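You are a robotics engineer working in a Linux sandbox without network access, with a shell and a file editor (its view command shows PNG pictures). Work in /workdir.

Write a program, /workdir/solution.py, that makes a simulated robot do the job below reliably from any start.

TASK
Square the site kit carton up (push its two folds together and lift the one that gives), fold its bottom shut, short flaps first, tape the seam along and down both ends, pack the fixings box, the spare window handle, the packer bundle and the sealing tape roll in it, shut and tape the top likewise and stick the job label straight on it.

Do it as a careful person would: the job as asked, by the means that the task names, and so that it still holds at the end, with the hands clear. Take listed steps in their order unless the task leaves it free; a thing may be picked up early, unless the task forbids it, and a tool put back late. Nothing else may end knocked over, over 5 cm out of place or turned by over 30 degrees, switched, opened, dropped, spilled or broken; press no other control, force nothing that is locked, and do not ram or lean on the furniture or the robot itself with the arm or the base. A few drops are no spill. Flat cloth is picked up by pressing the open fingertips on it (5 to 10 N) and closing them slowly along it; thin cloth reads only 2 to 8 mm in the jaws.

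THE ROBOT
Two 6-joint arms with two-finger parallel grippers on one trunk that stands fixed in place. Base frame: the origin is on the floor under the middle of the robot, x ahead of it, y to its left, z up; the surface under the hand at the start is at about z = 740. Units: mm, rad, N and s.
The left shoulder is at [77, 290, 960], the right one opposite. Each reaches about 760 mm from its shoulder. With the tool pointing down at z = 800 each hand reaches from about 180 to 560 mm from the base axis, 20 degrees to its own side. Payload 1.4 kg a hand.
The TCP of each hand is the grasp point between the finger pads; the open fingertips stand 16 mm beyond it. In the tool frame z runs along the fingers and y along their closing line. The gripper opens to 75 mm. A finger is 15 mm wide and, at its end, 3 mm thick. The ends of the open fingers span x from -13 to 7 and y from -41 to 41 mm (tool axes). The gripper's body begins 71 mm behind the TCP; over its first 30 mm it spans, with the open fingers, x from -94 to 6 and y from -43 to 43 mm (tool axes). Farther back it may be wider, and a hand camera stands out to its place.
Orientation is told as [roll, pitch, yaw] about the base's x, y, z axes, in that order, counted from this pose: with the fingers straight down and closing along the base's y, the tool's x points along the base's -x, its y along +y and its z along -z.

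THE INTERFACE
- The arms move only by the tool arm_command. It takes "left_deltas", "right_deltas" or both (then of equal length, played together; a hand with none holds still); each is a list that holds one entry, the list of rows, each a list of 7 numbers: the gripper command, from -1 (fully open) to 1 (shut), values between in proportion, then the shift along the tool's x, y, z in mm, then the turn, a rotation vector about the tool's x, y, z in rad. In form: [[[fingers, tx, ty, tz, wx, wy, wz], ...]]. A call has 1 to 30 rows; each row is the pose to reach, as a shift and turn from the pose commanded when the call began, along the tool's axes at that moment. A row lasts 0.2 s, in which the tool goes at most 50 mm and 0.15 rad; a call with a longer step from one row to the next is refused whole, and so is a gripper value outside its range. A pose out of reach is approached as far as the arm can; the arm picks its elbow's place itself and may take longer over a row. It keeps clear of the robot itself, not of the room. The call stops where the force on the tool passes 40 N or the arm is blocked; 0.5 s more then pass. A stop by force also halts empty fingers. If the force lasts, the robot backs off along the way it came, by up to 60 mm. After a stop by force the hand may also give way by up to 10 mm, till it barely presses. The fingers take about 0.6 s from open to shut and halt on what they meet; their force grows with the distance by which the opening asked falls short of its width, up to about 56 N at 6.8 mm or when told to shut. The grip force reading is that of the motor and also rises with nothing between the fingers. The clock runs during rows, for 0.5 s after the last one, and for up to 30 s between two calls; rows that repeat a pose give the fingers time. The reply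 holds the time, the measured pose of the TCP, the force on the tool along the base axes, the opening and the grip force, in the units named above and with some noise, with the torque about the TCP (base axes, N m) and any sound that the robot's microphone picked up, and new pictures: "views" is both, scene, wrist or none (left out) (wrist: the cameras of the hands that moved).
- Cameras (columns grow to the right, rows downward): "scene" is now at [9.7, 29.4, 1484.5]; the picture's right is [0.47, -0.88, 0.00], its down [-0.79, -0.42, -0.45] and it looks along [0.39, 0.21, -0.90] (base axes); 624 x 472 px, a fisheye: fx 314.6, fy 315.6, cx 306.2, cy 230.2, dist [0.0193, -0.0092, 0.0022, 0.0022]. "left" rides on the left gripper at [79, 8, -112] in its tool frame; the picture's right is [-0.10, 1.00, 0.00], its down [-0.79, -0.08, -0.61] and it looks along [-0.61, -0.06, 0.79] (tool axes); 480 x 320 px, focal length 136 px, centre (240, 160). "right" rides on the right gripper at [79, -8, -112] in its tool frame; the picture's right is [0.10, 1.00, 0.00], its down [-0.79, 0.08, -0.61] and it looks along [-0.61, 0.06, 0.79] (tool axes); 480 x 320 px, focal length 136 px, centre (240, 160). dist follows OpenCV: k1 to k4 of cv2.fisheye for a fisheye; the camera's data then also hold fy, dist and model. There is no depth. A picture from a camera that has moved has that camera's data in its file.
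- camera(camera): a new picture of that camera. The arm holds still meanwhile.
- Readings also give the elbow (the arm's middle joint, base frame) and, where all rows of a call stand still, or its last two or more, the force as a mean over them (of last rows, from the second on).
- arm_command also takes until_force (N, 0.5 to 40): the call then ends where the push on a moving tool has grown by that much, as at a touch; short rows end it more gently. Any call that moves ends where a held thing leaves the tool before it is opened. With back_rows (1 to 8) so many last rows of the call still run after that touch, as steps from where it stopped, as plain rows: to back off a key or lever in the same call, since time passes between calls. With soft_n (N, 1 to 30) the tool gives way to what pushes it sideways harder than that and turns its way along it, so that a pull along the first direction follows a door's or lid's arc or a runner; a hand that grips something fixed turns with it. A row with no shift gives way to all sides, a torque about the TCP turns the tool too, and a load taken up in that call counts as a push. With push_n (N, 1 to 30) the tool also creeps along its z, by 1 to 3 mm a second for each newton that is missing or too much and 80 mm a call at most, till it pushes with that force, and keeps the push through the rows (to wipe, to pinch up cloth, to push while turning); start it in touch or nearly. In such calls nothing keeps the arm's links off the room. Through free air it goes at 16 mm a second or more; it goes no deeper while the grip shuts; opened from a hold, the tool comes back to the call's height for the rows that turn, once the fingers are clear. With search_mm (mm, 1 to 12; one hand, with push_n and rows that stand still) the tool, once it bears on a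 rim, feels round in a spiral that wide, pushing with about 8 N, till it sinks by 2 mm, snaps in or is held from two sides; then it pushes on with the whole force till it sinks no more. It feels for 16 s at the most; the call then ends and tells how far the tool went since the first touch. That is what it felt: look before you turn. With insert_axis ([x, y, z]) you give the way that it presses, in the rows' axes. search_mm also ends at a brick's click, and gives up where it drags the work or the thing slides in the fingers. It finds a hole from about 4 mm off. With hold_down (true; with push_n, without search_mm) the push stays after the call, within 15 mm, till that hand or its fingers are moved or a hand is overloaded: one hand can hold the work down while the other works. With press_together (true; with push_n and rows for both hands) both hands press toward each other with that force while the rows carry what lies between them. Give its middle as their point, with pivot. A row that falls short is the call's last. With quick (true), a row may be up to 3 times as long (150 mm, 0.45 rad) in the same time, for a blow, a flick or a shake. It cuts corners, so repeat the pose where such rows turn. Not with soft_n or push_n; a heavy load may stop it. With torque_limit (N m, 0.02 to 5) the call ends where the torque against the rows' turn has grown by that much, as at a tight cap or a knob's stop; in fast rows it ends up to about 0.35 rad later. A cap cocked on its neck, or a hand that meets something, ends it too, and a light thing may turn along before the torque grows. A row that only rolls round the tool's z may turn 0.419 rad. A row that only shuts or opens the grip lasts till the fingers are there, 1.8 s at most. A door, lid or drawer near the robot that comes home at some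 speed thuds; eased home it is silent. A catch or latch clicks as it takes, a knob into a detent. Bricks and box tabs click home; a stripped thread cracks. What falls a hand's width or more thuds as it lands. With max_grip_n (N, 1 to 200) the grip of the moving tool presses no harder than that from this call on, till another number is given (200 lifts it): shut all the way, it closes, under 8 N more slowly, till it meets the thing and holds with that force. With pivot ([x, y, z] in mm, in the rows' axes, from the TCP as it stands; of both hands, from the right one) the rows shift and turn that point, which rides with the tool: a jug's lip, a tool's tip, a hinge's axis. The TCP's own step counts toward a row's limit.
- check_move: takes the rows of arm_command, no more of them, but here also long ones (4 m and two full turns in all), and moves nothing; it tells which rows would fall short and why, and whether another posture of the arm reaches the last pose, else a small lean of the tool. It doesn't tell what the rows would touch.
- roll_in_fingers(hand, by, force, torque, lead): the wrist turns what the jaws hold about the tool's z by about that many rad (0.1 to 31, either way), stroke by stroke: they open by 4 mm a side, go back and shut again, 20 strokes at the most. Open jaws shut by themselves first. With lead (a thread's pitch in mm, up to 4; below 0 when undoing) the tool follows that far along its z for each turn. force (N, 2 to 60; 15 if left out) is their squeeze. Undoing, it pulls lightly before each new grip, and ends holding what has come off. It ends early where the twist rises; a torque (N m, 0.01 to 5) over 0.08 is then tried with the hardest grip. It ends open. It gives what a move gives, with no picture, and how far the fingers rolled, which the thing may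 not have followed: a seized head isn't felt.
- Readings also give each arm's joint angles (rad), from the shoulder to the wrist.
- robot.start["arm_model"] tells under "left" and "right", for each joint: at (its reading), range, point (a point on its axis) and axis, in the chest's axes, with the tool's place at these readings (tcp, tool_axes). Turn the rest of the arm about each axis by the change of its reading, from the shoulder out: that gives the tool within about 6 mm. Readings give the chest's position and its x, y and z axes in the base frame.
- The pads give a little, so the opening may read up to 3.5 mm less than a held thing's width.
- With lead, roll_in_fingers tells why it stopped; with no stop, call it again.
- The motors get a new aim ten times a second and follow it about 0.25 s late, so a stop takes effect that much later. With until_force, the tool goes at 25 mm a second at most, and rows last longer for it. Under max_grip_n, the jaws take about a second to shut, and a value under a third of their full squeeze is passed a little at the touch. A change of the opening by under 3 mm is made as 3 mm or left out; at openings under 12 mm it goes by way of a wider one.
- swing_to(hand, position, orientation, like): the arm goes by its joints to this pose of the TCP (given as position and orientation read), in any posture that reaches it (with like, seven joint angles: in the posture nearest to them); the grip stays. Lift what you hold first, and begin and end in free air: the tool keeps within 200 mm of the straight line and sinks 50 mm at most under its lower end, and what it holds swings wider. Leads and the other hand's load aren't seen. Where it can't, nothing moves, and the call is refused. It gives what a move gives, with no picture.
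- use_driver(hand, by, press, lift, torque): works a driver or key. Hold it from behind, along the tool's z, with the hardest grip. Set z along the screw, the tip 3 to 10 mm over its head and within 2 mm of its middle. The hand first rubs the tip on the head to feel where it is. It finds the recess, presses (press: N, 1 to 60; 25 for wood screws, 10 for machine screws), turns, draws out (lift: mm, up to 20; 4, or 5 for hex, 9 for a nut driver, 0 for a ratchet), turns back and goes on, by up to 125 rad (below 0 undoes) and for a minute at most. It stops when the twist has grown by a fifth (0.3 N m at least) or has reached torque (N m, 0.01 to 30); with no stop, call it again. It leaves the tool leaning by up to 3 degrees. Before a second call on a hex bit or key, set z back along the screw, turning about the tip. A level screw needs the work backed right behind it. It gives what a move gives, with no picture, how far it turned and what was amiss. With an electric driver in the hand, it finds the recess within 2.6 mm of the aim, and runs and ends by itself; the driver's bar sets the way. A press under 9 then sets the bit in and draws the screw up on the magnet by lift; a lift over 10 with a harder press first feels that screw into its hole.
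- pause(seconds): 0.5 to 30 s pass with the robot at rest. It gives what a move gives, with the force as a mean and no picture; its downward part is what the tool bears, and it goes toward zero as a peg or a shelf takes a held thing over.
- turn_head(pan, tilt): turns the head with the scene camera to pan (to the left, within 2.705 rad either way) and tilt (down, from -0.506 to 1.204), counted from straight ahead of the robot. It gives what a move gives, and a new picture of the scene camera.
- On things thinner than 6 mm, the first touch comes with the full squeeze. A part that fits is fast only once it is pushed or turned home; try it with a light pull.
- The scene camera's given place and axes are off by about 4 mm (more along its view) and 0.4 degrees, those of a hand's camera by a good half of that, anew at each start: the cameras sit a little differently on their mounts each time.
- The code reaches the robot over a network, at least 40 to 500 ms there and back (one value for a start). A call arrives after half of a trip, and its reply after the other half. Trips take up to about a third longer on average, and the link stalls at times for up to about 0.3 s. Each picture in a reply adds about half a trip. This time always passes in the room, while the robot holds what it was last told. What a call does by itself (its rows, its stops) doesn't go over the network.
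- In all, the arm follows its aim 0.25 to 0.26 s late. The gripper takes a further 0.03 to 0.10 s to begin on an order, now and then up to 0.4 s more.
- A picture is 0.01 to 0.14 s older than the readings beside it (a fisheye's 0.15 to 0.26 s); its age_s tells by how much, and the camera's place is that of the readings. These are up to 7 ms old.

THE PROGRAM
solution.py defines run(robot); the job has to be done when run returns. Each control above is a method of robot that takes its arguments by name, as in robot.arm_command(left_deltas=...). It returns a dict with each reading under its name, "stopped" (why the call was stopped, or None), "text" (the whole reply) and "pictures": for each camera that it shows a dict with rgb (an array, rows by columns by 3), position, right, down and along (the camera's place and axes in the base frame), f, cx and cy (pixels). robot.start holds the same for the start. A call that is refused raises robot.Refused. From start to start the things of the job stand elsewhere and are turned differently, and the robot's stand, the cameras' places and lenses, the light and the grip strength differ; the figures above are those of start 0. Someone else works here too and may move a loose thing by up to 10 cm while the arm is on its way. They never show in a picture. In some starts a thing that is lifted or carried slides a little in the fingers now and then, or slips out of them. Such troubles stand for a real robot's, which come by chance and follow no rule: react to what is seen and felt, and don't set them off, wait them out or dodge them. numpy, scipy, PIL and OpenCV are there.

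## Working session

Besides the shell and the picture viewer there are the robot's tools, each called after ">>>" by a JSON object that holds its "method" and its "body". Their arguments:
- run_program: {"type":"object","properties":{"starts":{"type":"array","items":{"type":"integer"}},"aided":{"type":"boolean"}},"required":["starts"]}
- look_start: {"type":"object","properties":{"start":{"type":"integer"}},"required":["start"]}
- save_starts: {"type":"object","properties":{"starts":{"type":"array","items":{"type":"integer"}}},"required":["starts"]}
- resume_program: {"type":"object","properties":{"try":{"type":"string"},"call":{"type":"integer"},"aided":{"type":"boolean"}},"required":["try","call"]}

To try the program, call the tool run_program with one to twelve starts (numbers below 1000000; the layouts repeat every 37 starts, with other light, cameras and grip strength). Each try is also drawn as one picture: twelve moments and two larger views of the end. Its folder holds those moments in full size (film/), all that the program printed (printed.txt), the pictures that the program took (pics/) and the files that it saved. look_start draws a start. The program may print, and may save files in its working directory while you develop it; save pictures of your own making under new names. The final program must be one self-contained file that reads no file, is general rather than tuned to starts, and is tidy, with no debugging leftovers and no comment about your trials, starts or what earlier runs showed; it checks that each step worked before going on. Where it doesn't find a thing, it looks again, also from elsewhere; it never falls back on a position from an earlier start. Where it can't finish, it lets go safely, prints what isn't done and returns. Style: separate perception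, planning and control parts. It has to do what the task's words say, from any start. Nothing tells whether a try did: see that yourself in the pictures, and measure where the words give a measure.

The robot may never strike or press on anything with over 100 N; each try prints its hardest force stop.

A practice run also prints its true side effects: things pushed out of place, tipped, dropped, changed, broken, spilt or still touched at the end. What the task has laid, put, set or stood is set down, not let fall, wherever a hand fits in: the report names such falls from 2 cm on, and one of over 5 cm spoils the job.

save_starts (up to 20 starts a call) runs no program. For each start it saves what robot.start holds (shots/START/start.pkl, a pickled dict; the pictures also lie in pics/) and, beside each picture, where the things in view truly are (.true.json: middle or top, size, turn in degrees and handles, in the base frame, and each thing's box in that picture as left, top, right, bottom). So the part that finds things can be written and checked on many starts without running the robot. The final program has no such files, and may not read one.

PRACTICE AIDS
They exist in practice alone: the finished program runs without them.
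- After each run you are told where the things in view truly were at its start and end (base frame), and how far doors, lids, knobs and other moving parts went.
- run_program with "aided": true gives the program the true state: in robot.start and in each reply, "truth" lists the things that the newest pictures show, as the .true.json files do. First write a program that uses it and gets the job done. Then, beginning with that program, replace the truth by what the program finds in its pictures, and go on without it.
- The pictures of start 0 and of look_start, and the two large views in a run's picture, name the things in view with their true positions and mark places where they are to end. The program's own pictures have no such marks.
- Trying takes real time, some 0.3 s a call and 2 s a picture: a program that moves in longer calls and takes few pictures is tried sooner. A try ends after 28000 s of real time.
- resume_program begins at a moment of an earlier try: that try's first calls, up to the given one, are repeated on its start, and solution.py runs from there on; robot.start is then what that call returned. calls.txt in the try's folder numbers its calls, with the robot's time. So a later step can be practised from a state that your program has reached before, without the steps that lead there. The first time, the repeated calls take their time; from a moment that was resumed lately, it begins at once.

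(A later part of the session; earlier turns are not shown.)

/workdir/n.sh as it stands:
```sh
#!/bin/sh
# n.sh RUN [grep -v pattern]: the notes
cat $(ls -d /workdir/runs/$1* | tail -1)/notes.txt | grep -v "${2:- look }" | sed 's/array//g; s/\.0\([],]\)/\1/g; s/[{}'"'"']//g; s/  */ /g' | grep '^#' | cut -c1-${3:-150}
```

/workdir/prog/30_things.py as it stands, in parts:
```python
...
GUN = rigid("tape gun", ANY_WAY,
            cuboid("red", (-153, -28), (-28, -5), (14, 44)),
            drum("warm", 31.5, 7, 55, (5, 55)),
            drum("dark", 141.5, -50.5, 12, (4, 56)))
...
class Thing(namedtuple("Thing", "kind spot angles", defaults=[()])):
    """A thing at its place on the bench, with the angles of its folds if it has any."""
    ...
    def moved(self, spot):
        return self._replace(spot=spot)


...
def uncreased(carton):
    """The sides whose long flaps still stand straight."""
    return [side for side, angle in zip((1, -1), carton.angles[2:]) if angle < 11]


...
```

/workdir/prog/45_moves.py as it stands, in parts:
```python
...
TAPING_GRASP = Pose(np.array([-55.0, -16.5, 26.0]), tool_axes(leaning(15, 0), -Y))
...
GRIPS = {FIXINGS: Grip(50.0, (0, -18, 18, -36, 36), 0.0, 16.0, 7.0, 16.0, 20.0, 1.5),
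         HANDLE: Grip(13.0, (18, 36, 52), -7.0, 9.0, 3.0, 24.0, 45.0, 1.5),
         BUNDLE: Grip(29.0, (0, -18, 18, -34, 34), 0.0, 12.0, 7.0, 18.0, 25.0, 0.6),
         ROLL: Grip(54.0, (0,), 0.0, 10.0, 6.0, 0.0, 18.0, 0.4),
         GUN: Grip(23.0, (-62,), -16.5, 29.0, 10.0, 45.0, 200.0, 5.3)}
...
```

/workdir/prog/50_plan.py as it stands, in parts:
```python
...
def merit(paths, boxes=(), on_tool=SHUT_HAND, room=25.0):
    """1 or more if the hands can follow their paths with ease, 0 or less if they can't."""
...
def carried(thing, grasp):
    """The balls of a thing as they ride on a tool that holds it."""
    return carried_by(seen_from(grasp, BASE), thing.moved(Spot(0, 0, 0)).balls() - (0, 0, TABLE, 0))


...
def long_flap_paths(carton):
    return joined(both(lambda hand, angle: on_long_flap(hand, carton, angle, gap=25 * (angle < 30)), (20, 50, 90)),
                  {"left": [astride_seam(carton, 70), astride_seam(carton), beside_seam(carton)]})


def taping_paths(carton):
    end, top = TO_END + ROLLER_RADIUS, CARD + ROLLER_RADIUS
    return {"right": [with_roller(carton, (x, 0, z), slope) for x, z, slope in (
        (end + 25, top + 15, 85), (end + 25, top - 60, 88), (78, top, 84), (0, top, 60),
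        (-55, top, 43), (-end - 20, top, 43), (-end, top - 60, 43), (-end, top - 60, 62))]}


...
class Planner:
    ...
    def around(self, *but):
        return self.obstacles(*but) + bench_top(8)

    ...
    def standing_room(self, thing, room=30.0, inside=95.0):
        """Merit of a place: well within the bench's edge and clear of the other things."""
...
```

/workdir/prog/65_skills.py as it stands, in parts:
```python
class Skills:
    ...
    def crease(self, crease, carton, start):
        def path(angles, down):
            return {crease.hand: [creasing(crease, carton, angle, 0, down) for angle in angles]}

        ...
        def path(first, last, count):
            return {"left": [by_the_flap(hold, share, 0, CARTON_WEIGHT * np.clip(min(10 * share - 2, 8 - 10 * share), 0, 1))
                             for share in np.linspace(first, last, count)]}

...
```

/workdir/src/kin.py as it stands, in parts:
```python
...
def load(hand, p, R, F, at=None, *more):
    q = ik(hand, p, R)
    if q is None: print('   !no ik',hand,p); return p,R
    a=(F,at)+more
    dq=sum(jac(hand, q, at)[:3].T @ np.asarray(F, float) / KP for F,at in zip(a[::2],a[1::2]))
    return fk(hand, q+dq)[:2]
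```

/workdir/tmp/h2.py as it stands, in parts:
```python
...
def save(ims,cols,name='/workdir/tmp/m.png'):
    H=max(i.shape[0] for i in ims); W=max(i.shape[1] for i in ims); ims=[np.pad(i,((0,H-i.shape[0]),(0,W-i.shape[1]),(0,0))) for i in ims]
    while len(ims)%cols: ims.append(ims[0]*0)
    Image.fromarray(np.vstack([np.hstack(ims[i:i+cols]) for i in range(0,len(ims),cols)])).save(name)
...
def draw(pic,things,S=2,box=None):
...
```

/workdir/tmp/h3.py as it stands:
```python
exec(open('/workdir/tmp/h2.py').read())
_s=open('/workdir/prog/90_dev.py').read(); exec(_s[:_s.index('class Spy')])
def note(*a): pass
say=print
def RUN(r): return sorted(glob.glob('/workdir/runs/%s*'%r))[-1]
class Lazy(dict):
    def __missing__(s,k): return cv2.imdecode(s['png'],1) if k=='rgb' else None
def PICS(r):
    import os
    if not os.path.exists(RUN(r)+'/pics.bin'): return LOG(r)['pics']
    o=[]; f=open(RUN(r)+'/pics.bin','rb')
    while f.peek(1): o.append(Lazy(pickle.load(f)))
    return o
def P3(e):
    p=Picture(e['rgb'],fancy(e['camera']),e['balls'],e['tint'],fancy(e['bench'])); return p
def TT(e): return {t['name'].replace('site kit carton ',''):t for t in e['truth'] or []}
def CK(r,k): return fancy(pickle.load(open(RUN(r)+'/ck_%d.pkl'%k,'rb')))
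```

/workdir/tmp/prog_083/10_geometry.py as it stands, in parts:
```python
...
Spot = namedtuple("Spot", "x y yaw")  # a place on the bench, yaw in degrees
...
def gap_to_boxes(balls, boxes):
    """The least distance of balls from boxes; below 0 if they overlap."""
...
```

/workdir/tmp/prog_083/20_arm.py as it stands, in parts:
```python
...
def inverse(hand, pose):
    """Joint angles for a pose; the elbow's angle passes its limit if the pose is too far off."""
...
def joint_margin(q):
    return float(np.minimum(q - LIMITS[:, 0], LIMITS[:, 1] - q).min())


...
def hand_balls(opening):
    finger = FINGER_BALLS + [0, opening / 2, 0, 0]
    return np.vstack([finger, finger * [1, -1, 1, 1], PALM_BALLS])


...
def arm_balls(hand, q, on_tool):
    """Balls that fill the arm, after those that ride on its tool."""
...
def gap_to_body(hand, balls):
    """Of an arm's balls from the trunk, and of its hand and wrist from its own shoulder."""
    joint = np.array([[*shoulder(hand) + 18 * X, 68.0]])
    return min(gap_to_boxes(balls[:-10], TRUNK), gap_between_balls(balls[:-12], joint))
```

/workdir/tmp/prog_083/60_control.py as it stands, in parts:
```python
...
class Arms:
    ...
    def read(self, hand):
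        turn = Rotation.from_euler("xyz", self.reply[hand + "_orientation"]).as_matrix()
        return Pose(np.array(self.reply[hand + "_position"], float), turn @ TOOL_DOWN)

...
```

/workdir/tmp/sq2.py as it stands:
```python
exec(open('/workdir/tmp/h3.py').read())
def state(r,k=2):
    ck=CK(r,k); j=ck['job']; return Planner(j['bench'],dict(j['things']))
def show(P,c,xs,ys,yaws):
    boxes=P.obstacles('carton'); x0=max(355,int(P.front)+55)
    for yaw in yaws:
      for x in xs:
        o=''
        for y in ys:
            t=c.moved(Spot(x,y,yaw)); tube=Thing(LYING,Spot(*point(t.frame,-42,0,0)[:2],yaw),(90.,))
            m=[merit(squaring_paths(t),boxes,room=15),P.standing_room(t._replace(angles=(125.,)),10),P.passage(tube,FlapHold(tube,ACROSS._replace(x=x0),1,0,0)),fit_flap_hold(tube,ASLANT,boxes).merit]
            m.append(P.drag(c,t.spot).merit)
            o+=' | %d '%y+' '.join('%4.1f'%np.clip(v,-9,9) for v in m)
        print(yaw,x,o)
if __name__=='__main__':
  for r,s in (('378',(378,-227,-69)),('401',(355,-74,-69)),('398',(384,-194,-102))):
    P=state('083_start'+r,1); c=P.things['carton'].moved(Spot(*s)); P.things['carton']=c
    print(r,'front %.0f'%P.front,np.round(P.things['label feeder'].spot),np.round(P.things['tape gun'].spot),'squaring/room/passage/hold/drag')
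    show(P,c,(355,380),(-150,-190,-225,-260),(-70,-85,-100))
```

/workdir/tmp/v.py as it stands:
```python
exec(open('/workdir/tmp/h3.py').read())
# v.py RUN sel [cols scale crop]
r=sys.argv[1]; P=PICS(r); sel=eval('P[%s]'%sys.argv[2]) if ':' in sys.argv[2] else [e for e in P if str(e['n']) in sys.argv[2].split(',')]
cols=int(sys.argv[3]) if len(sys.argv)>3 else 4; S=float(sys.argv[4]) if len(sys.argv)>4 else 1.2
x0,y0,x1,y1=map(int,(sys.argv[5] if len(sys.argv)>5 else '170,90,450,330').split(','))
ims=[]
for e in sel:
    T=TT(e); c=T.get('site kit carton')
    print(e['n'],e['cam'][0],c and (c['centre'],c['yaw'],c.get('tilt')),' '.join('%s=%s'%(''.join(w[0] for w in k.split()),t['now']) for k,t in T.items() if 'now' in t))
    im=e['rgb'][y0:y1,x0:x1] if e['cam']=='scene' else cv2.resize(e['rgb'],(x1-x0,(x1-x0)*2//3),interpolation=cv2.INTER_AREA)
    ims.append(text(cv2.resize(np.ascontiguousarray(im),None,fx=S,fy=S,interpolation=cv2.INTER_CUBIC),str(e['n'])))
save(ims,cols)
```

```bash
cd /workdir; ./n.sh 084_start412 "xxxx" 260 | awk -F'[# ]' '$2>=674 && $2<=770' | grep -vE "bend|follow" | cut -c1-250
cat > tmp/t1.py <<'E'
exec(open('/workdir/tmp/sq2.py').read().split("if __name__")[0])
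P=state('084_start412',12); c=P.things['carton']
print('front',P.front,'left',P.left,{n:np.round(t.spot) for n,t in P.things.items()},c.angles)
gun = np.vstack([carried(Thing(GUN, c.spot), TAPING_GRASP), hand_balls(GRIPS[GUN].width)])
def ms(carton):
    return [P.standing_room(carton, inside=80.0), merit(long_flap_paths(carton), P.around("carton")), *(P.crease(carton, side).merit for side in uncreased(carton)), merit(taping_paths(carton), P.around("carton", GUN.name), gun, 18)]
for s in ((405,-20,-24),(413,-21,-22),(398,-20,-24),(390,-20,-24),(405,-40,-24),(405,-60,-24),(405,0,-24),(405,-20,-30),(405,-60,-30),(420,-60,-30),(420,-100,-30),(390,-60,-19),(450,-60,-24)):
    print(s,np.round(ms(c.moved(Spot(*s))),2))
E
python3 tmp/t1.py
```

```text
#674 == 11 pack the sealing tape roll cpu 1.02 clock 1647.20
#677 find carton 0 [350.7 77.1 -20.7] [-1.5 -1.6 2.7 0.4] 1.00 0.96 153 0
#677 look [(leaf, [745, -238, 0]), (cart, [351, 77, -21]), (labe, [579, 84, -19]), (tape, [372, -648, 31])]
#677 shift 1.00 [375. -20. -22.4] (0, left: 65, right: 95)
#682 confirm carton [-0. 0.2 -0.2] [-1.5 -1.6 2.5 0.4] 0.96 153
#683 spread -2.61
#684 spread -2.81
#685 spread -2.82
#690 find carton 0 [378.1 -15. -20.5] [-1.3 -1.6 2.5 0.6] 1.00 0.95 157 0
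#690 find carton 0 [351.5 83.1 -16.5] [-1.5 -1.6 2.7 0.4] 1.00 0.04 153 0
#690 look [(leaf, [745, -238, 0]), (cart, [378, -15, -20]), (labe, [578, 85, -19]), (tape, [372, -649, 30])]
#690 shift 1.05 [450 -60 -24] (0, left: 65, right: 50)
#693 confirm carton [ 0.3 0.2 -0.1] [-1. -1.7 2. 0.7] 0.96 157
#694 spread -1.48
#695 spread -2.39
#696 spread -3.66
#702 find carton 0 [447.9 -57.3 -23.3] [-0.9 -1.9 1.8 0.8] 1.00 0.81 152 0
#702 find carton 0 [375.5 -25.4 -23.9] [-1.3 -1.6 1.3 0.5] 1.00 0.25 156 0
#702 look [(leaf, [745, -238, 0]), (cart, [448, -57, -23]), (labe, [578, 85, -20]), (tape, [372, -649, 30])]
#706 confirm carton [ 1.3 -0.5 0.1] [-0.5 -1.9 1.1 1.2] 0.79 103
#736 == 12 fold the top short flaps cpu 2.86 clock 1837.10
#741 find carton 0 [446.6 -56.3 -22.8] [85. 85. 0.4 0.4] 1.00 0.92 159 0
#741 look [(leaf, [745, -238, 0]), (cart, [447, -56, -23]), (labe, [578, 85, -19]), (tape, [372, -649, 30])]
#742 find carton 0 [446.6 -56.3 -22.8] [85. 85. -0.4 0.1] 1.00 0.90 159 0
#742 look [(leaf, [745, -238, 0]), (cart, [447, -56, -23]), (labe, [578, 85, -20]), (tape, [372, -649, 30])]
#742 shift 0.88 [405 -20 -24] (0, left: 65, right: 65)
#746 confirm carton [ 0.3 -0.1 -0. ] [85. 85. -0.6 -0. ] 0.84 159
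#747 spread -4.39
#748 spread -4.61
#749 spread -3.43
#754 find carton 0 [416.4 -23.2 -22.3] [85. 85. 1.6 -0.1] 1.00 0.92 161 0
#754 find carton 0 [448.7 -35.5 -21.2] [85. 85. 0.7 0.3] 1.00 0.47 158 0
#754 look [(leaf, [745, -238, 0]), (cart, [416, -23, -22]), (labe, [578, 85, -19]), (tape, [372, -649, 30])]
#754 shift 0.90 [405 -20 -24] (0, left: 65, right: 65)
#757 confirm carton [ 0.6 0.5 -0.3] [85. 85. 1.5 -0.3] 0.89 161
#758 spread -3.41
#759 spread -3.73
#760 spread -3.33
#765 find carton 0 [414.5 -22. -22.2] [85. 85. 2.1 -0.3] 1.00 0.94 161 0
#765 find carton 0 [414.7 -22. -22.2] [85. 85. 2.1 -0.4] 1.00 0.94 161 0
#765 look [(leaf, [745, -238, 0]), (cart, [415, -22, -22]), (labe, [578, 85, -20]), (tape, [372, -648, 31])]
#765 shift 0.90 [405 -20 -24] (0, left: 65, right: 65)
#768 confirm carton [ 0.3 0.3 -0.2] [85. 85. 1.8 -0.3] 0.91 162
#769 spread -3.13
#770 spread -3.69
front 209.45979392984987 left 374.65669137373106 {'leaflet': array([ 745., -238.,    0.]), 'carton': array([448., -57., -23.]), 'label feeder': array([578.,  85., -20.]), 'tape gun': array([ 372., -649.,   30.])} (85.0, 85.0, np.float64(1.7614510396835208), np.float64(0.7518193018991456))
(405, -20, -24) [0.9 2.4 1.6 1.9 0.3]
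(413, -21, -22) [ 0.7  2.2  3.7  3.5 -0.3]
(398, -20, -24) [1.  2.5 1.6 2.1 0. ]
(390, -20, -24) [ 1.1  2.2  1.6  2.2 -0.4]
(405, -40, -24) [1.5 2.5 1.6 3.2 0.3]
(405, -60, -24) [2.1 2.5 2.2 3.2 0.3]
(405, 0, -24) [0.3 2.3 2.4 2.5 0.3]
(405, -20, -30) [1.2 2.3 2.7 2.4 0.3]
(405, -60, -30) [2.4 2.5 1.5 3.2 0.3]
(420, -60, -30) [2.1 2.1 1.2 3.7 0.1]
(420, -100, -30) [3.1 0.8 2.4 1.7 0.1]
(390, -60, -19) [2.  2.3 1.3 2.7 0.3]
(450, -60, -24) [ 1.5  2.   1.1  2.2 -2.2]
```

```bash
cd /workdir; cat >> tmp/t1.py <<'E'
def detail(carton):
    o=[]
    for aim in taping_paths(carton)['right']:
        q=inverse('right',aim.pose); b=arm_balls('right',q,gun)
        o.append('%.2f/%.0f/%.0f'%(joint_margin(q),gap_to_boxes(b,P.around("carton", GUN.name)),gap_to_body('right',b)))
    return ' '.join(o)
for s in ((405,-20,-24),(413,-21,-22),(390,-20,-24),(420,-100,-30),(435,-100,-19),(435,-140,-19),(435,-140,-30),(450,-160,-30),(450,-60,-24)):
    print(s,detail(c.moved(Spot(*s))))
E
python3 tmp/t1.py | tail -9; cat prog/20_arm.py; grep -n "FEEDER" prog/30_things.py; sed -n '/def feeder/,/^$/p' prog/30_things.py
```

```text
(405, -20, -24) 0.64/10/229 0.61/6/248 0.75/77/201 0.66/111/143 0.48/111/89 0.59/111/8 0.43/51/5 0.46/51/42
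(413, -21, -22) 0.61/-1/236 0.58/-6/255 0.71/67/205 0.67/111/145 0.46/111/96 0.54/111/16 0.38/51/8 0.43/51/50
(390, -20, -24) 0.64/25/223 0.61/21/241 0.76/92/199 0.63/111/136 0.47/111/77 0.59/111/-8 0.44/51/5 0.44/51/32
(420, -100, -30) 0.55/6/243 0.53/2/264 0.65/70/210 0.56/111/117 0.35/111/73 0.44/111/26 0.27/51/9 0.32/51/50
(435, -100, -19) 0.42/-28/255 0.40/-32/246 0.48/42/228 0.61/111/128 0.25/111/47 0.25/111/51 0.05/51/5 0.24/51/42
(435, -140, -19) 0.35/-28/250 0.34/-32/243 0.40/42/237 0.59/111/122 0.20/111/31 0.19/111/31 -0.04/51/-24 0.18/51/26
(435, -140, -30) 0.47/-9/263 0.45/-13/260 0.55/55/221 0.55/111/114 0.27/111/52 0.33/111/52 0.14/51/20 0.25/51/45
(450, -160, -30) 0.44/-24/265 0.42/-28/254 0.51/40/232 0.57/111/119 0.25/111/46 0.28/111/58 0.08/51/11 0.23/51/40
(450, -60, -24) 0.55/-35/258 0.52/-39/249 0.64/32/221 0.69/111/148 0.42/111/89 0.45/111/54 0.30/51/36 0.40/51/80
# --------------------------------------------------------------------------------------
# Model of the robot
# --------------------------------------------------------------------------------------

SIDE = {"left": 1.0, "right": -1.0}
OTHER = {"left": "right", "right": "left"}
LIMITS = np.array([[-2.583, 3.019], [-1.536, 2.059], [0.45, 3.054],
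                   [-1.536, 1.536], [0.035, 3.107], [-2.059, 2.059]])
STIFFNESS = np.array([80.0, 80.0, 80.0, 10.0, 10.0, 10.0])  # N m per rad
UPPER_ARM, FOREARM, ELBOW_OFFSET, WRIST_LINK = 264.0, 245.0, 60.0, 74.0
WRIST_TO_TCP = np.array([44.0, 0.0, 166.3])
FINGERTIP = np.array([-3.0, 0.0, 16.0])
WIDE_OPEN = 75.0
FRICTION = np.array([10.0, 22.0, 20.0, 18.0, 14.0, 10.0])  # the joints' dead bands, in mrad


def shoulder(hand):
    return np.array([60.0, 300.0 * SIDE[hand], 960.0])


def inverse(hand, pose):
    """Joint angles for a pose; the elbow's angle passes its limit if the pose is too far off."""
    x, z = pose.R[:, 0], pose.R[:, 2]
    wrist = pose.p - pose.R @ WRIST_TO_TCP - shoulder(hand)
    swing = math.atan2(wrist[1], wrist[0])
    out = np.array([math.cos(swing), math.sin(swing), 0.0])
    aside = math.asin(max(-1.0, min(1.0, z[1] * out[0] - z[0] * out[1])))
    pitch = math.atan2(-z[2], z @ out)
    if pitch < -2:
        pitch += 2 * math.pi
    r = math.hypot(wrist[0], wrist[1]) - 20.0 - WRIST_LINK * math.cos(pitch)
    h = wrist[2] + WRIST_LINK * math.sin(pitch)
    a, b = UPPER_ARM, math.hypot(FOREARM, ELBOW_OFFSET)
    d = min(max(math.hypot(r, h), 20.0), a + b - 0.01)
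    lift = math.atan2(r, h) - math.acos((a * a + d * d - b * b) / (2 * a * d))
    elbow = (math.pi - math.acos((a * a + b * b - d * d) / (2 * a * b))
             + math.atan2(ELBOW_OFFSET, FOREARM))
    flex = pitch - (lift + elbow - math.pi / 2)
    elbow -= max(0.0, math.hypot(r, h) - d) / 200
    unrolled = -math.sin(pitch) * out - math.cos(pitch) * UP
    roll = math.atan2(cross(unrolled, x) @ z, unrolled @ x)
    s = SIDE[hand]
    return np.array([-s * swing, lift, elbow, flex, math.pi / 2 + s * aside, -s * roll])


def chain(hand, q):
    """The tool's pose, and a point on and the direction of each joint's axis."""
    s = SIDE[hand]
    out = np.array([math.cos(q[0]), -s * math.sin(q[0]), 0.0])
    across = np.array([-out[1], out[0], 0.0])

    def way(pitch):
        return math.cos(pitch) * out - math.sin(pitch) * UP

    fore = q[1] + q[2] - math.pi / 2
    pitch, aside, roll = fore + q[3], s * (q[4] - math.pi / 2), -s * q[5]
    root = shoulder(hand) + 20.0 * out
    elbow = root + UPPER_ARM * way(q[1] - math.pi / 2)
    flexor = elbow + FOREARM * way(fore) + ELBOW_OFFSET * way(fore - math.pi / 2)
    wrist = flexor + WRIST_LINK * way(pitch)
    z = math.cos(aside) * way(pitch) + math.sin(aside) * across
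    unrolled = way(pitch + math.pi / 2)
    x = math.cos(roll) * unrolled + math.sin(roll) * cross(z, unrolled)
    R = np.array([x, cross(z, x), z]).T
    points = np.array([shoulder(hand), root, elbow, flexor, wrist, wrist])
    axes = np.array([-s * UP, across, across, across, -s * unrolled, -s * z])
    return Pose(wrist + R @ WRIST_TO_TCP, R), points, axes


def resting(hand):
    return Pose(np.array([130.0, 570.0 * SIDE[hand], 1010.0]), about_z(75 * SIDE[hand]) @ TOOL_DOWN)


def forward(hand, q):
    return chain(hand, q)[0]


def joint_margin(q):
    return float(np.minimum(q - LIMITS[:, 0], LIMITS[:, 1] - q).min())


def within_limits(q):
    return np.clip(q, LIMITS[:, 0] + 0.015, LIMITS[:, 1] - 0.015)


def reachable(hand, pose):
    """The pose itself, or a near one that keeps inside the joints' limits."""
    q = inverse(hand, pose)
    return pose if joint_margin(q) > 0.01 else forward(hand, within_limits(q))


def give(hand, q, at):
    """How far each joint gives way, per newton along each axis, when the tool pushes at a point."""
    _, points, axes = chain(hand, q)
    return np.cross(axes, at - points) / 1000 / STIFFNESS[:, None]


class Calibration(namedtuple("Calibration", "joints shift mount")):
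    """What has to be added to an arm's joint readings, to its place and to its camera's pose."""

    SPREAD = np.array([0.03] * 6 + [6.0, 5.0, 3.0] + [2.0] * 3 + [0.004] * 3)

    @classmethod
    def of(cls, values):
        return cls(values[:6], values[6:9], Pose(values[9:12], rotation(values[12:])))

    def tool(self, hand, q):
        p, R = forward(hand, q + self.joints)
        return Pose(p + self.shift, R)

    def readings(self, hand, pose):
        return inverse(hand, Pose(pose.p - self.shift, pose.R)) - self.joints


FINGER_BALLS = np.array([(-3, 1, 11, 5), (-8, 2, 4, 6), (1, 2, 2, 5), (-13, 3, -8, 9), (-2, 3, -9, 8),
                         (-22, 5, -22, 12), (-6, 5, -23, 11), (-42, 8, -38, 15), (-10, 8, -42, 15),
                         (-70, 8, -56, 14)], float)
PALM_BALLS = np.array([(x, y, -80, 22) for x in (-16, -44, -72) for y in (-21, 21)]
                      + [(-44, 0, z, 31) for z in (-115, -140, -165)]
                      + [(x, 0, -113 - x / 12, 7) for x in range(0, 70, 11)] + [(90, 0, -120, 16)],
                      float)


def hand_balls(opening):
    finger = FINGER_BALLS + [0, opening / 2, 0, 0]
    return np.vstack([finger, finger * [1, -1, 1, 1], PALM_BALLS])


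def carried_by(pose, balls):
    return np.hstack([pose.p + balls[:, :3] @ pose.R.T, balls[:, 3:]])


def arm_balls(hand, q, on_tool):
    """Balls that fill the arm, after those that ride on its tool."""
    pose, (_, root, elbow, flexor, wrist, _), axes = chain(hand, q)
    back, link = SIDE[hand] * axes[4], unit(wrist - flexor)
    offset = cross(unit(flexor - elbow), axes[1])
    balls = [(*wrist + back * d - link * e, r)
             for d, e, r in ((35, 0, 32), (60, 0, 31), (60, 35, 28), (35, 60, 30), (0, 74, 40))]
    balls += [(*elbow + (flexor - elbow) * t + offset * 30 * (1 - t), r)
              for t, r in zip(np.linspace(0, 0.85, 7), (58, 52, 42, 36, 34, 34, 34))]
    balls += [(*root + (elbow - root) * t, r)
              for t, r in zip(np.linspace(0.2, 0.85, 5), (45, 42, 42, 45, 52))]
    return np.vstack([carried_by(pose, on_tool), balls])


BASE = Pose(np.zeros(3), np.eye(3))
TRUNK = [block(BASE, (-80, -420, 860), (160, 420, 895)),
         block(BASE, (-80, -50, 890), (5, 50, 1550)),
         *(block(BASE, (-80, 245 * s, 790), (178, 420 * s, 900)) for s in SIDE.values())]


def gap_to_body(hand, balls):
    """Of an arm's balls from the trunk, and of its hand and wrist from its own shoulder."""
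    joint = np.array([[*shoulder(hand) + 18 * X, 68.0]])
    return min(gap_to_boxes(balls[:-10], TRUNK), gap_between_balls(balls[:-12], joint))
12:FEEDER_HEIGHT = 75.0
87:FEEDER = rigid("label feeder", ANY_WAY,
88:               cuboid("dark", (-23, 84), (-59, 59), (0, FEEDER_HEIGHT - 1)),
90:                      (-LABEL_WIDTH / 2, LABEL_WIDTH / 2), (FEEDER_HEIGHT - 1, FEEDER_HEIGHT)))
```

```bash
cd /workdir; sed -n 60,168p prog/30_things.py; python3 tmp/v.py 084_start412 754 1 1.6
```

```text
        solids.append(Solid("warm", hinge + (CORNERS + (1, 0, 1))
                            @ np.array([FLAP / 2 * along, wide * across, CARD / 2 * face])))
    return solids


TO_FLAP_EDGES, TO_SHUT_FACE = HEIGHT / 2 + FLAP + 1.5, HEIGHT / 2 + CARD  # from the walls' middle
TO_END, TO_SIDE = LENGTH / 2 + CARD, WIDTH / 2 + CARD
LYING = Kind("carton", lying_carton, ANY_WAY)
UPSIDE_DOWN = Kind("carton", functools.partial(standing_carton, TO_FLAP_EDGES), EITHER_END)
ON_END = rigid("carton", range(-90, 90, 10),
               cuboid("warm", (-TO_FLAP_EDGES, TO_SHUT_FACE), (-TO_SIDE, TO_SIDE), (0, 2 * TO_END)))
UPRIGHT = Kind("carton", functools.partial(standing_carton, TO_SHUT_FACE), EITHER_END)
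WALL_MIDDLE = {UPSIDE_DOWN: TO_FLAP_EDGES, UPRIGHT: TO_SHUT_FACE}
OPEN, SHUT = (0.0,) * 4, (90.0,) * 4

FIXINGS = rigid("fixings box", EITHER_END, cuboid("warm", (-55, 55), (-25, 25), (0, 32)))
HANDLE = rigid("window handle", ANY_WAY,
               cuboid("warm", (-71, -7), (10, 20), (0, 18)),
               cuboid("warm", (-46, -31), (-6, 10), (2, 16)),
               prism("warm", [(-48, -5), (-47, -19), (60, -11), (71, -5), (58, 1)], 0, 18))
BUNDLE = rigid("packer bundle", EITHER_END, cuboid("green", (-50, 50), (-14.5, 14.5), (0, 24)))
ROLL = rigid("sealing tape roll", ROUND, drum("dark", 0, 0, 27, (0, 20)))
CONTENTS = (FIXINGS, HANDLE, BUNDLE, ROLL)
GUN = rigid("tape gun", ANY_WAY,
            cuboid("red", (-153, -28), (-28, -5), (14, 44)),
            drum("warm", 31.5, 7, 55, (5, 55)),
            drum("dark", 141.5, -50.5, 12, (4, 56)))
FEEDER = rigid("label feeder", ANY_WAY,
               cuboid("dark", (-23, 84), (-59, 59), (0, FEEDER_HEIGHT - 1)),
               cuboid("white", (-LABEL_LENGTH / 2, LABEL_LENGTH / 2),
                      (-LABEL_WIDTH / 2, LABEL_WIDTH / 2), (FEEDER_HEIGHT - 1, FEEDER_HEIGHT)))
LEAFLET = rigid("leaflet", FACING,
                cuboid("white", (-96, 96), (-210, 210), (0, 3)),
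                Solid("white", np.array([(x + thick, y, z) for x, z in ((-96, 0), (40, 265))
                                         for y in (-210, 210) for thick in (0, 4)], float)))
BENCH_DEPTH, BENCH_WIDTH = 691.0, 1329.0
BENCH = rigid("bench", FACING, cuboid("bench", (-BENCH_DEPTH / 2, BENCH_DEPTH / 2),
                                   (-BENCH_WIDTH / 2, BENCH_WIDTH / 2), (-0.1, 0)))


class Thing(namedtuple("Thing", "kind spot angles", defaults=[()])):
    """A thing at its place on the bench, with the angles of its folds if it has any."""

    @property
    def frame(self):
        return pose_of(self.spot)

    def solids(self):
        p, R = self.frame
        return [Solid(colour, p + points @ R.T) for colour, points in self.kind.build(*self.angles)]

    def boxes(self):
        return [block(self.frame, points.min(0), points.max(0))
                for _, points in self.kind.build(*self.angles)]

    def balls(self):
        return np.vstack([fill(box, 25.0) for box in self.boxes()])

    def moved(self, spot):
        return self._replace(spot=spot)


def rim(carton):
    """The frame in the middle of a standing carton, at the height of its long flaps' hinges."""
    return pose_of(carton.spot, TABLE + WALL_MIDDLE[carton.kind] + HEIGHT / 2)


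def is_flat(thing):
    return thing.kind is LYING and thing.angles[0] < 12


def is_square(carton):
    return carton.kind is not LYING or carton.angles[0] > 84


def uncreased(carton):
    """The sides whose long flaps still stand straight."""
    return [side for side, angle in zip((1, -1), carton.angles[2:]) if angle < 11]


def skewed(thing):
    """The lying tube with its walls leaning otherwise under the same top."""
    angles = (45.0, 60.0, 75.0, 90.0, 110.0) if thing.kind is LYING and not is_flat(thing) else ()
    return [Thing(LYING, Spot(*point(thing.frame, WIDTH * (cos(thing.angles[0]) - cos(angle)), 0, 0)[:2],
                              thing.spot.yaw), (angle,)) for angle in angles]


def reshaped(thing):
    """The other shapes that a carton may have taken: it may be skewed or toppled, and its long
    flaps may stand otherwise."""
    pairs = [*itertools.product((0.0, 25.0, 53.0), repeat=2), SHUT[2:]]
    if thing.kind is LYING or thing.kind is UPSIDE_DOWN and max(thing.angles) < 11:
        return [Thing(UPSIDE_DOWN, thing.spot, OPEN),
                *(Thing(LYING, thing.spot, (angle,)) for angle in (2.0, 35.0, 90.0))]
    return [thing._replace(angles=(*thing.angles[:2], *pair)) for pair in pairs if thing.angles]


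def open_walls(carton):
    """The walls of the upright carton with their open flaps, as boxes."""
    top = TO_SHUT_FACE + TO_FLAP_EDGES
    return [block(carton.frame, s * np.array(low), s * np.array(high) + top * UP) for s in (-1, 1)
            for low, high in (((LENGTH / 2, -TO_SIDE, 0), (TO_END, TO_SIDE, 0)),
                              ((-TO_END, WIDTH / 2, 0), (TO_END, TO_SIDE, 0)))]


def overhang(bench, points):
    """How far points lie beyond the bench's green top; below 0 inside it."""
    local = np.abs((points - bench.frame.p) @ bench.frame.R)
    return np.maximum(local[..., 0] - BENCH_DEPTH / 2, local[..., 1] - BENCH_WIDTH / 2)
754 s None 
```

View /workdir/tmp/m.png

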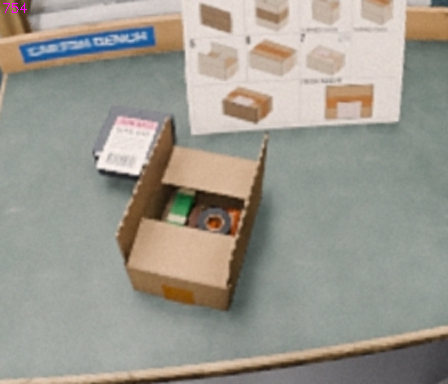

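```bash
cd /workdir; cat tmp/pl.py; cat tmp/b3.py | head -40; sed -n '/^def block/,/^def fill/p' prog/10_geometry.py; sed -n '/^def fill/,$p' prog/10_geometry.py
```

```text
exec(open('/workdir/tmp/h4.py').read())
def f(s): return '%3.0f,%4.0f,%3.0f'%tuple(s)
import os; SHORT=os.environ.get('SHORT')
LAST=[1]; _sf=Planner.spot_for
def sf(self,thing,merits,spots):
    r=_sf(self,thing,merits,spots); LAST[0]=min(merits(thing if r==thing.spot else thing.moved(r))); return r
Planner.spot_for=sf
def go(n):
    L=LAY[n]; T=dict(L['things']); P=Planner(L['bench'],T); o='%2d fr%3.0f F %s'%(n,P.front,f(T['carton'].spot)); t0=time.process_time(); tm=[]; ims=[]
    def tk():
        nonlocal t0; t=time.process_time(); tm.append(t-t0); t0=t
    def carry(c,pick):
        nonlocal o
        for k in range(3):
            s=pick(c)
            if s==c.spot:
                if LAST[0]<0.6: o+=' !!%.1f'%LAST[0]
                return c
            m,sh=P.carry(c,s); o+=' >%s%s(%.1f)'%('F' if sh and isinstance(sh.hold,FlapHold) else 'H' if sh and sh.hold.lift>50 else '',f(sh.landed.spot) if sh else f(s),m)
            if not sh: raise Trouble('carry')
            c=sh.landed
        raise Trouble('loop')
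    try:
        def do(tr):
            nonlocal o
            if isinstance(tr,Drag): o+=' DRAG'+tr.presses[0].hand[0]; T[tr.thing.kind.name]=tr.thing.moved(tr.spot); return
            k=tr.thing.kind; o+=' %s%s'%(k.name[0],'R' if tr.hand=='right' and k is not GUN else '')+'(%.0f/%.0f)'%(math.degrees(math.acos(-tr.grasp.R[2,2])),abs(math.degrees(math.asin(tr.grasp.R[2,1]))))
            if tr.target.p[2]>TABLE+1: del T[k.name]
            else: T[k.name]=Thing(k,Spot(*tr.target.p[:2],bearing(tr.target.R[:,0])))
        for k in range(10):
            tr=P.clearing()
            if not tr: break
            do(tr)
        o+=''.join(' LEFT '+k.name for k in CONTENTS if P.in_the_way(T[k.name])); tk(); ims.append(top(T.values(),L['bench'],str(n),6.0))
        if SHORT=='2': return o,ims
        c=T['carton']
        for j in range(4):
            s=P.squaring_spot(c)
            if s==c.spot: break
            d=P.drag(c,s); o+=' drag %s(%.1f)'%(f(s),d.merit); c=c.moved(s)
        tk(); o+=' !!%.1f'%LAST[0] if LAST[0]<0.6 else ''
        m,sh=P.stand_up(Thing(LYING,Spot(*point(pose_of(s),-45,0,0)[:2],s.yaw),(90.,))); tk(); c=sh.landed; o+=' up %s(%.1f %d/%d)'%(f(c.spot),m,sh.hold.turn,sh.hold.slant)
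        c=carry(c,P.folding_spot); o+=' T'
        c=carry(c._replace(angles=(85,85,0,0)),P.taping_spot); tk(); T['carton']=c; home=T[GUN.name].spot
        if SHORT: return o+' t '+' '.join('%.0f'%x for x in tm),ims
        m,tr=P.gun_to_hand(); do(tr); o+='%s(%.1f)'%(f(T[GUN.name].spot),m); tk()
        o+=' E'; c=carry(c._replace(angles=SHUT),lambda c:P.tipping_spot(c,tipping_on_end)); m,sh=P.tip_on_end(c); c=sh.landed; o+=' end %s(%.1f)'%(f(c.spot),m)
        m,sh=P.tip_upright(c); c=sh.landed; o+=' upr %s(%.1f)'%(f(c.spot),m); tk()
        o+=' P'; c=carry(c,P.packing_spot); tk(); T['carton']=c
        for k in CONTENTS:
            for j in range(3):
                if k.name in T: o+=' %.1f'%P.into_carton(T[k.name]).merit; do(P.packing(k))
        tk(); o+=' S'; c=carry(c,P.folding_spot); o+=' T'; c=carry(c._replace(angles=(85,85,0,0)),P.taping_spot); tk()
        T['carton']=c; m,tr=P.gun_home(home); do(tr); o+=' L'; c=carry(c._replace(angles=SHUT),P.labelling_spot); m,p=P.labelling(c); o+=' %s %d(%.1f)'%(p.hand[0],p.turn,m); tk()
    except Exception as e: o+=' FAIL %r'%e
    return o+' t '+' '.join('%.0f'%x for x in tm),ims
if __name__=='__main__':
    from multiprocessing import Pool
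    with Pool(2) as p:
        I=[]
        for o,i in p.imap(go,[int(a) for a in sys.argv[1:]] or range(37)): print(o,flush=True); I+=i
        save(I,5)
exec(open('/workdir/tmp/h3.py').read())
def sagl(carton,x=TO_END+16,z=19,slope=86,F=0):
    aim=with_roller(carton,(x,0,z),slope); q=inverse('right',aim.pose)
    mid=seen_from(TAPING_GRASP,Pose(np.array([15.,0,15]),np.eye(3))).p
    b=give('right',q,point(aim.pose,*mid))@(5.3*UP)+give('right',q,aim.point)@(F*UP)
    return np.linalg.norm(forward('right',q+b).p-aim.pose.p)
if __name__=='__main__':
  o=[]
  for f in sorted(glob.glob('/workdir/runs/08[1-4]*/log.pkl')):
    C=pickle.load(open(f,'rb'))['calls']
    for z,a,b in zip(C,C[1:],C[2:]):
        if a['name']=='arm_command' and any(s.startswith('over_the_far') for s in a['stack']) and not any(s.startswith('over_the_far') for s in z['stack']):
            lag=np.linalg.norm(np.array(b['told']['right'][2][0])-a['reply']['right_position']); F=np.linalg.norm(a['reply']['right_force'])
            o.append((round(lag-4*F),round(lag),round(F,1),f.split('/')[-2][-3:],[int(v) for v in a['reply']['right_position']]))
  print(sorted(o)[::-1][:12], len(o), np.median([x[0] for x in o]))
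  for kind in (UPRIGHT,UPSIDE_DOWN):
    for yaw in (-14,-24,-30):
      for x in (390,420,450):
        print(kind is UPRIGHT,yaw,x,' '.join('%d:%.0f/%.0f'%(y,sagl(Thing(kind,Spot(x,y,yaw),SHUT)),sagl(Thing(kind,Spot(x,y,yaw),SHUT),F=2)) for y in (-160,-80,-40,40,80,100,120)))
def block(frame, low, high):
    """The box between two corners that are given in a frame."""
    low, high = np.array(low, float), np.array(high, float)
    return Box(point(frame, *(low + high) / 2), frame.R, np.abs(high - low) / 2)


def corners(box):
    return box.centre + (CORNERS * box.half) @ box.axes.T


def fill(box, radius):
def fill(box, radius):
    """Balls (rows of x, y, z, radius) that fill a box."""
    radius = min(radius, max(box.half.min(), 8.0))
    ways = [np.linspace(-half, half, math.ceil(half / radius) + 1)
            for half in np.maximum(box.half - radius, 0)]
    centres = box.centre + np.array(list(itertools.product(*ways))) @ box.axes.T
    return np.hstack([centres, np.full((len(centres), 1), radius)])


def gap_to_boxes(balls, boxes):
    """The least distance of balls from boxes; below 0 if they overlap."""
    if not len(boxes) or not len(balls):
        return math.inf
    centres, axes, halves = (np.array(part) for part in zip(*boxes))
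    out = np.abs((balls[None, :, :3] - centres[:, None]) @ axes) - halves[:, None]
    distance = np.linalg.norm(np.maximum(out, 0), axis=2) + np.minimum(out.max(axis=2), 0)
    return float((distance - balls[:, 3]).min())


def gap_between_balls(a, b):
    return float((cdist(a[:, :3], b[:, :3]) - a[:, 3:] - b[:, 3]).min())


def gap_on_bench(a, b):
    """How far two boxes are apart seen from above, along the edge that parts them best."""
    ways = np.hstack([a.axes, b.axes])[:2].T
    ways = np.array([unit(way) for way in ways if np.linalg.norm(way) > 0.5])
    sa, sb = corners(a)[:, :2] @ ways.T, corners(b)[:, :2] @ ways.T
    return float(np.maximum(sa.min(0) - sb.max(0), sb.min(0) - sa.max(0)).max())
```

```bash
cd /workdir; cat tmp/h4.py; python3 - <<'E'
import json
d=json.load(open('/workdir/shots/5/pics/000_scene.true.json')) if __import__('os').path.exists('/workdir/shots/5/pics/000_scene.true.json') else None
print(d)
E
```

```text
exec(open('/workdir/tmp/h3.py').read())
LAY=fancy(pickle.load(open('/workdir/tmp/lay.pkl','rb')))
COL=dict(warm=(220,160,100),red=(230,40,40),green=(30,170,60),dark=(50,50,60),white=(250,250,250),bench=(150,175,165))
def top(things,bench,title='',mm=4.0,extra=()):
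    im=np.full((int(1000/mm),int(1500/mm),3),90,np.uint8)
    px=lambda P:np.stack([(600-P[...,1])/mm,(1000-P[...,0])/mm],-1).round().astype(np.int32)
    for t in [bench,*things]:
        for c,P in t.solids(): cv2.fillConvexPoly(im,cv2.convexHull(px(P)),COL[c])
        if t.kind is LYING: cv2.circle(im,tuple(px(point(t.frame,-110,-100,0))),3,(0,0,255),-1)
    for t in extra:
        for c,P in t.solids(): cv2.polylines(im,[cv2.convexHull(px(P))],True,(0,0,255))
    for h in SIDE: cv2.circle(im,tuple(px(shoulder(h))),3,(0,0,0),-1); cv2.circle(im,tuple(px(shoulder(h))),int(600/mm),(120,120,120),1)
    return text(im,title)
def jm(paths): return min(joint_margin(inverse(h,a.pose)) for h,p in paths.items() for a in p)
def show(name,paths):
    for h,p in paths.items():
        o=''
        for a in p:
            q=inverse(h,a.pose); m=np.r_[q-LIMITS[:,0],LIMITS[:,1]-q]; k=m.argmin(); o+=' %3d%s'%(100*m[k],'%d%s'%(k%6+1,'-+'[k//6]) and ('/%d%s'%(k%6+1,'-+'[k//6]) if m[k]<.2 else ''))
        print('%-8s %s'%(name,h[0]),o)
{'time_s': 0.0, 'things': [{'name': 'site kit carton', 'centre': [382.0, -248.0, 742.0], 'size': [220.0, 96.0, 4.0], 'yaw': -77.0, 'tilt': 0, 'foot_top_z': [740.0, 743.0]}, {'name': 'fixings box', 'centre': [411.0, -39.0, 756.0], 'size': [110.0, 50.0, 32.0], 'yaw': 141.0, 'tilt': 0, 'foot_top_z': [740.0, 772.0], 'box': [194, 188, 222, 232]}, {'name': 'site kit carton inside', 'top': [341.0, -257.0, 818.0], 'size': [208.0, 138.0], 'yaw': -77.0}, {'name': 'spare window handle', 'centre': [551.0, -175.0, 749.0], 'size': [142.0, 40.0, 18.0], 'yaw': 98.0, 'tilt': 0, 'foot_top_z': [740.0, 758.0], 'box': [203, 133, 248, 164]}, {'name': 'packer bundle', 'centre': [267.0, 79.0, 752.0], 'size': [100.0, 29.0, 24.0], 'yaw': -84.0, 'tilt': 0, 'foot_top_z': [740.0, 764.0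], 'box': [179, 261, 220, 301]}, {'name': 'sealing tape roll', 'centre': [445.0, 69.0, 750.0], 'size': [54.0, 54.0, 20.0], 'yaw': 118.0, 'tilt': 0, 'foot_top_z': [740.0, 760.0], 'box': [160, 213, 181, 236]}, {'name': 'job label', 'centre': [581.0, 73.0, 815.0], 'size': [76.0, 114.0, 0.0], 'yaw': -110.0, 'tilt': 0, 'foot_top_z': [814.0, 816.0], 'box': [125, 157, 155, 201]}, {'name': 'site kit carton front bottom flap', 'centre': [298.0, -267.0, 742.0], 'handles': [[261.0, -239.0, 742.0]], 'moves': 'turns', 'axis': [-0.22, 0.97, 0.0], 'pivot': [335.0, -258.0, 742.0], 'now': 0.0, 'shut_open': [90.0, 0.0], 'box': [271, 175, 340, 232]}, {'name': 'site kit carton left bottom flap', 'centre': [294.0, -232.0, 748.0], 'handles': [[270.0, -262.0, 749.0]], 'moves': 'turns', 'axis': [0.22, -0.97, 0.03], 'pivot': [331.0, -223.0, 748.0], 'now': 0.0, 'shut_open': [90.0, 0.0], 'box': [266, 173, 323, 230]}, {'name': 'site kit carton back bottom flap', 'centre': [331.0, -413.0, 751.0], 'handles': [[310.0, -454.0, 751.0]], 'moves': 'turns', 'axis': [0.22, -0.97, 0.0], 'pivot': [368.0, -405.0, 751.0], 'now': 0.0, 'shut_open': [90.0, 0.0], 'box': [305, 125, 372, 189]}, {'name': 'site kit carton left wall', 'centre': [374.0, -213.0, 748.0], 'moves': 'turns', 'axis': [-0.97, -0.22, 0.0], 'pivot': [391.0, -287.0, 749.0], 'now': 2.0, 'shut_open': [90.0, 0.0], 'box': [240, 155, 301, 214]}, {'name': 'site kit carton back wall', 'centre': [415.0, -394.0, 751.0], 'moves': 'turns', 'axis': [-0.97, -0.22, 0.0], 'pivot': [440.0, -501.0, 749.0], 'now': 178.0, 'shut_open': [90.0, 0.0], 'box': [276, 110, 352, 175]}, {'name': 'site kit carton left top flap', 'centre': [454.0, -195.0, 748.0], 'handles': [[483.0, -188.0, 748.0]], 'moves': 'turns', 'axis': [-0.22, 0.97, -0.03], 'pivot': [417.0, -204.0, 748.0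], 'now': 0.0, 'shut_open': [90.0, 0.0], 'box': [221, 142, 276, 193]}, {'name': 'site kit carton front top flap', 'centre': [466.0, -228.0, 742.0], 'handles': [[495.0, -222.0, 742.0]], 'moves': 'turns', 'axis': [0.22, -0.97, 0.0], 'pivot': [429.0, -237.0, 742.0], 'now': 0.0, 'shut_open': [90.0, 0.0]}, {'name': 'site kit carton back top flap', 'centre': [499.0, -375.0, 751.0], 'handles': [[528.0, -368.0, 751.0]], 'moves': 'turns', 'axis': [-0.22, 0.97, 0.0], 'pivot': [462.0, -383.0, 751.0], 'now': 0.0, 'shut_open': [90.0, 0.0], 'box': [257, 98, 324, 155]}]}
```

```bash
cd /workdir; cat tmp/h2.py | head -60; cat > tmp/t2.py <<'E'
exec(open('/workdir/tmp/h3.py').read())
r='084_start412'; j=CK(r,0)['job']; L=j['things']['leaflet']; ims=[]
for e in PICS(r)[:16]:
    p=P3(e); ims.append(draw(p,[L]))
save(ims[:12],4)
E
python3 tmp/t2.py
```

```text
import pickle, sys, glob, json, time
from PIL import Image
for f in sorted(glob.glob('/workdir/prog/[0-8]*.py')): exec(compile(open(f).read(),f,'exec'))
np.set_printoptions(precision=2, suppress=True, linewidth=160)
def LOG(r): return pickle.load(open(sorted(glob.glob('/workdir/runs/%s*'%r))[-1]+'/log.pkl','rb'))
def save(ims,cols,name='/workdir/tmp/m.png'):
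    H=max(i.shape[0] for i in ims); W=max(i.shape[1] for i in ims); ims=[np.pad(i,((0,H-i.shape[0]),(0,W-i.shape[1]),(0,0))) for i in ims]
    while len(ims)%cols: ims.append(ims[0]*0)
    Image.fromarray(np.vstack([np.hstack(ims[i:i+cols]) for i in range(0,len(ims),cols)])).save(name)
def text(im,s,y=12): cv2.putText(im,s,(2,y),0,.42,(255,0,255),1); return im
def rect(pic,c,yaw,z,w,h,mm=0.5,cam=None,grid=20):
    cam=cam or Camera.of(pic); u,v=np.meshgrid(np.arange(-w/2,w/2,mm),-np.arange(-h/2,h/2,mm))
    P=np.array([c[0],c[1],z])+u[...,None]*heading(yaw)+v[...,None]*heading(yaw+90); uv=cam.project(P).astype(np.float32)
    im=cv2.remap(pic['rgb'],uv[...,0],uv[...,1],cv2.INTER_CUBIC)
    if grid:
        for x in np.arange(-400,401,grid):
            for y in np.arange(-400,401,grid): cv2.circle(im,(int((x+w/2)/mm),int((h/2-y)/mm)),1 if x or y else 2,(0,0,255),-1)
    return im
def TR(e): return {t['name'].replace('site kit carton ',''):t for t in e['truth']}
def balls_of(last):
    B=[]
    for h in SIDE:
        R=Rotation.from_euler('xyz',last[h+'_orientation']).as_matrix()@TOOL_DOWN
        B.append(arm_balls(h,inverse(h,Pose(np.array(last[h+'_position']),R)),hand_balls(last[h+'_opening'])))
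    return np.vstack(B)
def PIC(e):
    cam=Camera.of(e['pic']); B=balls_of(e['last']); B=B[np.linalg.norm(B[:,:3]-cam.pose.p,axis=1)>B[:,3]+40]
    return Picture(e['pic']['rgb'],cam,B)
KINDS={'fixings box':FIXINGS,'spare window handle':HANDLE,'packer bundle':BUNDLE,'sealing tape roll':ROLL,'red tape gun':GUN,'job label':FEEDER,'leaflet':LEAFLET}
def true_things(T):
    o={}
    for n,k in KINDS.items():
        if n in T: t=T[n]; o[k.name]=Thing(k,Spot(*t['centre'][:2],t['yaw']+(90 if k in(FEEDER,LEAFLET) else 0)))
    if 'inside' in T: t=T['inside']; p=np.array(t['top'])+42*heading(t['yaw']+90); o['carton']=Thing(LYING,Spot(p[0],p[1],t['yaw']),(2.,))
    return o
def draw(pic,things,S=2,box=None):
    im=cv2.resize(np.clip(pic.rgb,0,255).astype(np.uint8),None,fx=S,fy=S,interpolation=cv2.INTER_CUBIC)
    for t in things:
        so=t.solids(); o=Outline(pic,so,solids_of([u for u in things if u is not t and u.kind is not BENCH]))
        if not len(o.solid): continue
        n,e,ok=find_edges(pic,o,so,pic.camera,3); px=pic.camera.project(o.places(so)); ok&=np.linalg.norm(px-e,axis=1)<1.6
        for p,k in zip(px,ok): cv2.circle(im,tuple(((p+0.5)*S-0.5).round().astype(int)),1 if S>2 else 0,(0,0,255) if k else (255,0,0),-1)
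    return im if box is None else im[box[1]*S:box[3]*S,box[0]*S:box[2]*S]
```

View /workdir/tmp/m.png

```text
read_image /workdir/tmp/m.png failed: ret.returncode=1, ret.stderr=b'convert: the picture is 4992x2832 pixels; each side may be at most 4096\n'
```

```bash
cd /workdir; python3 -c "
from PIL import Image
im=Image.open('tmp/m.png'); im.resize((im.width//3,im.height//3),Image.LANCZOS).save('tmp/m.png')"
```

```text
(no output)
```

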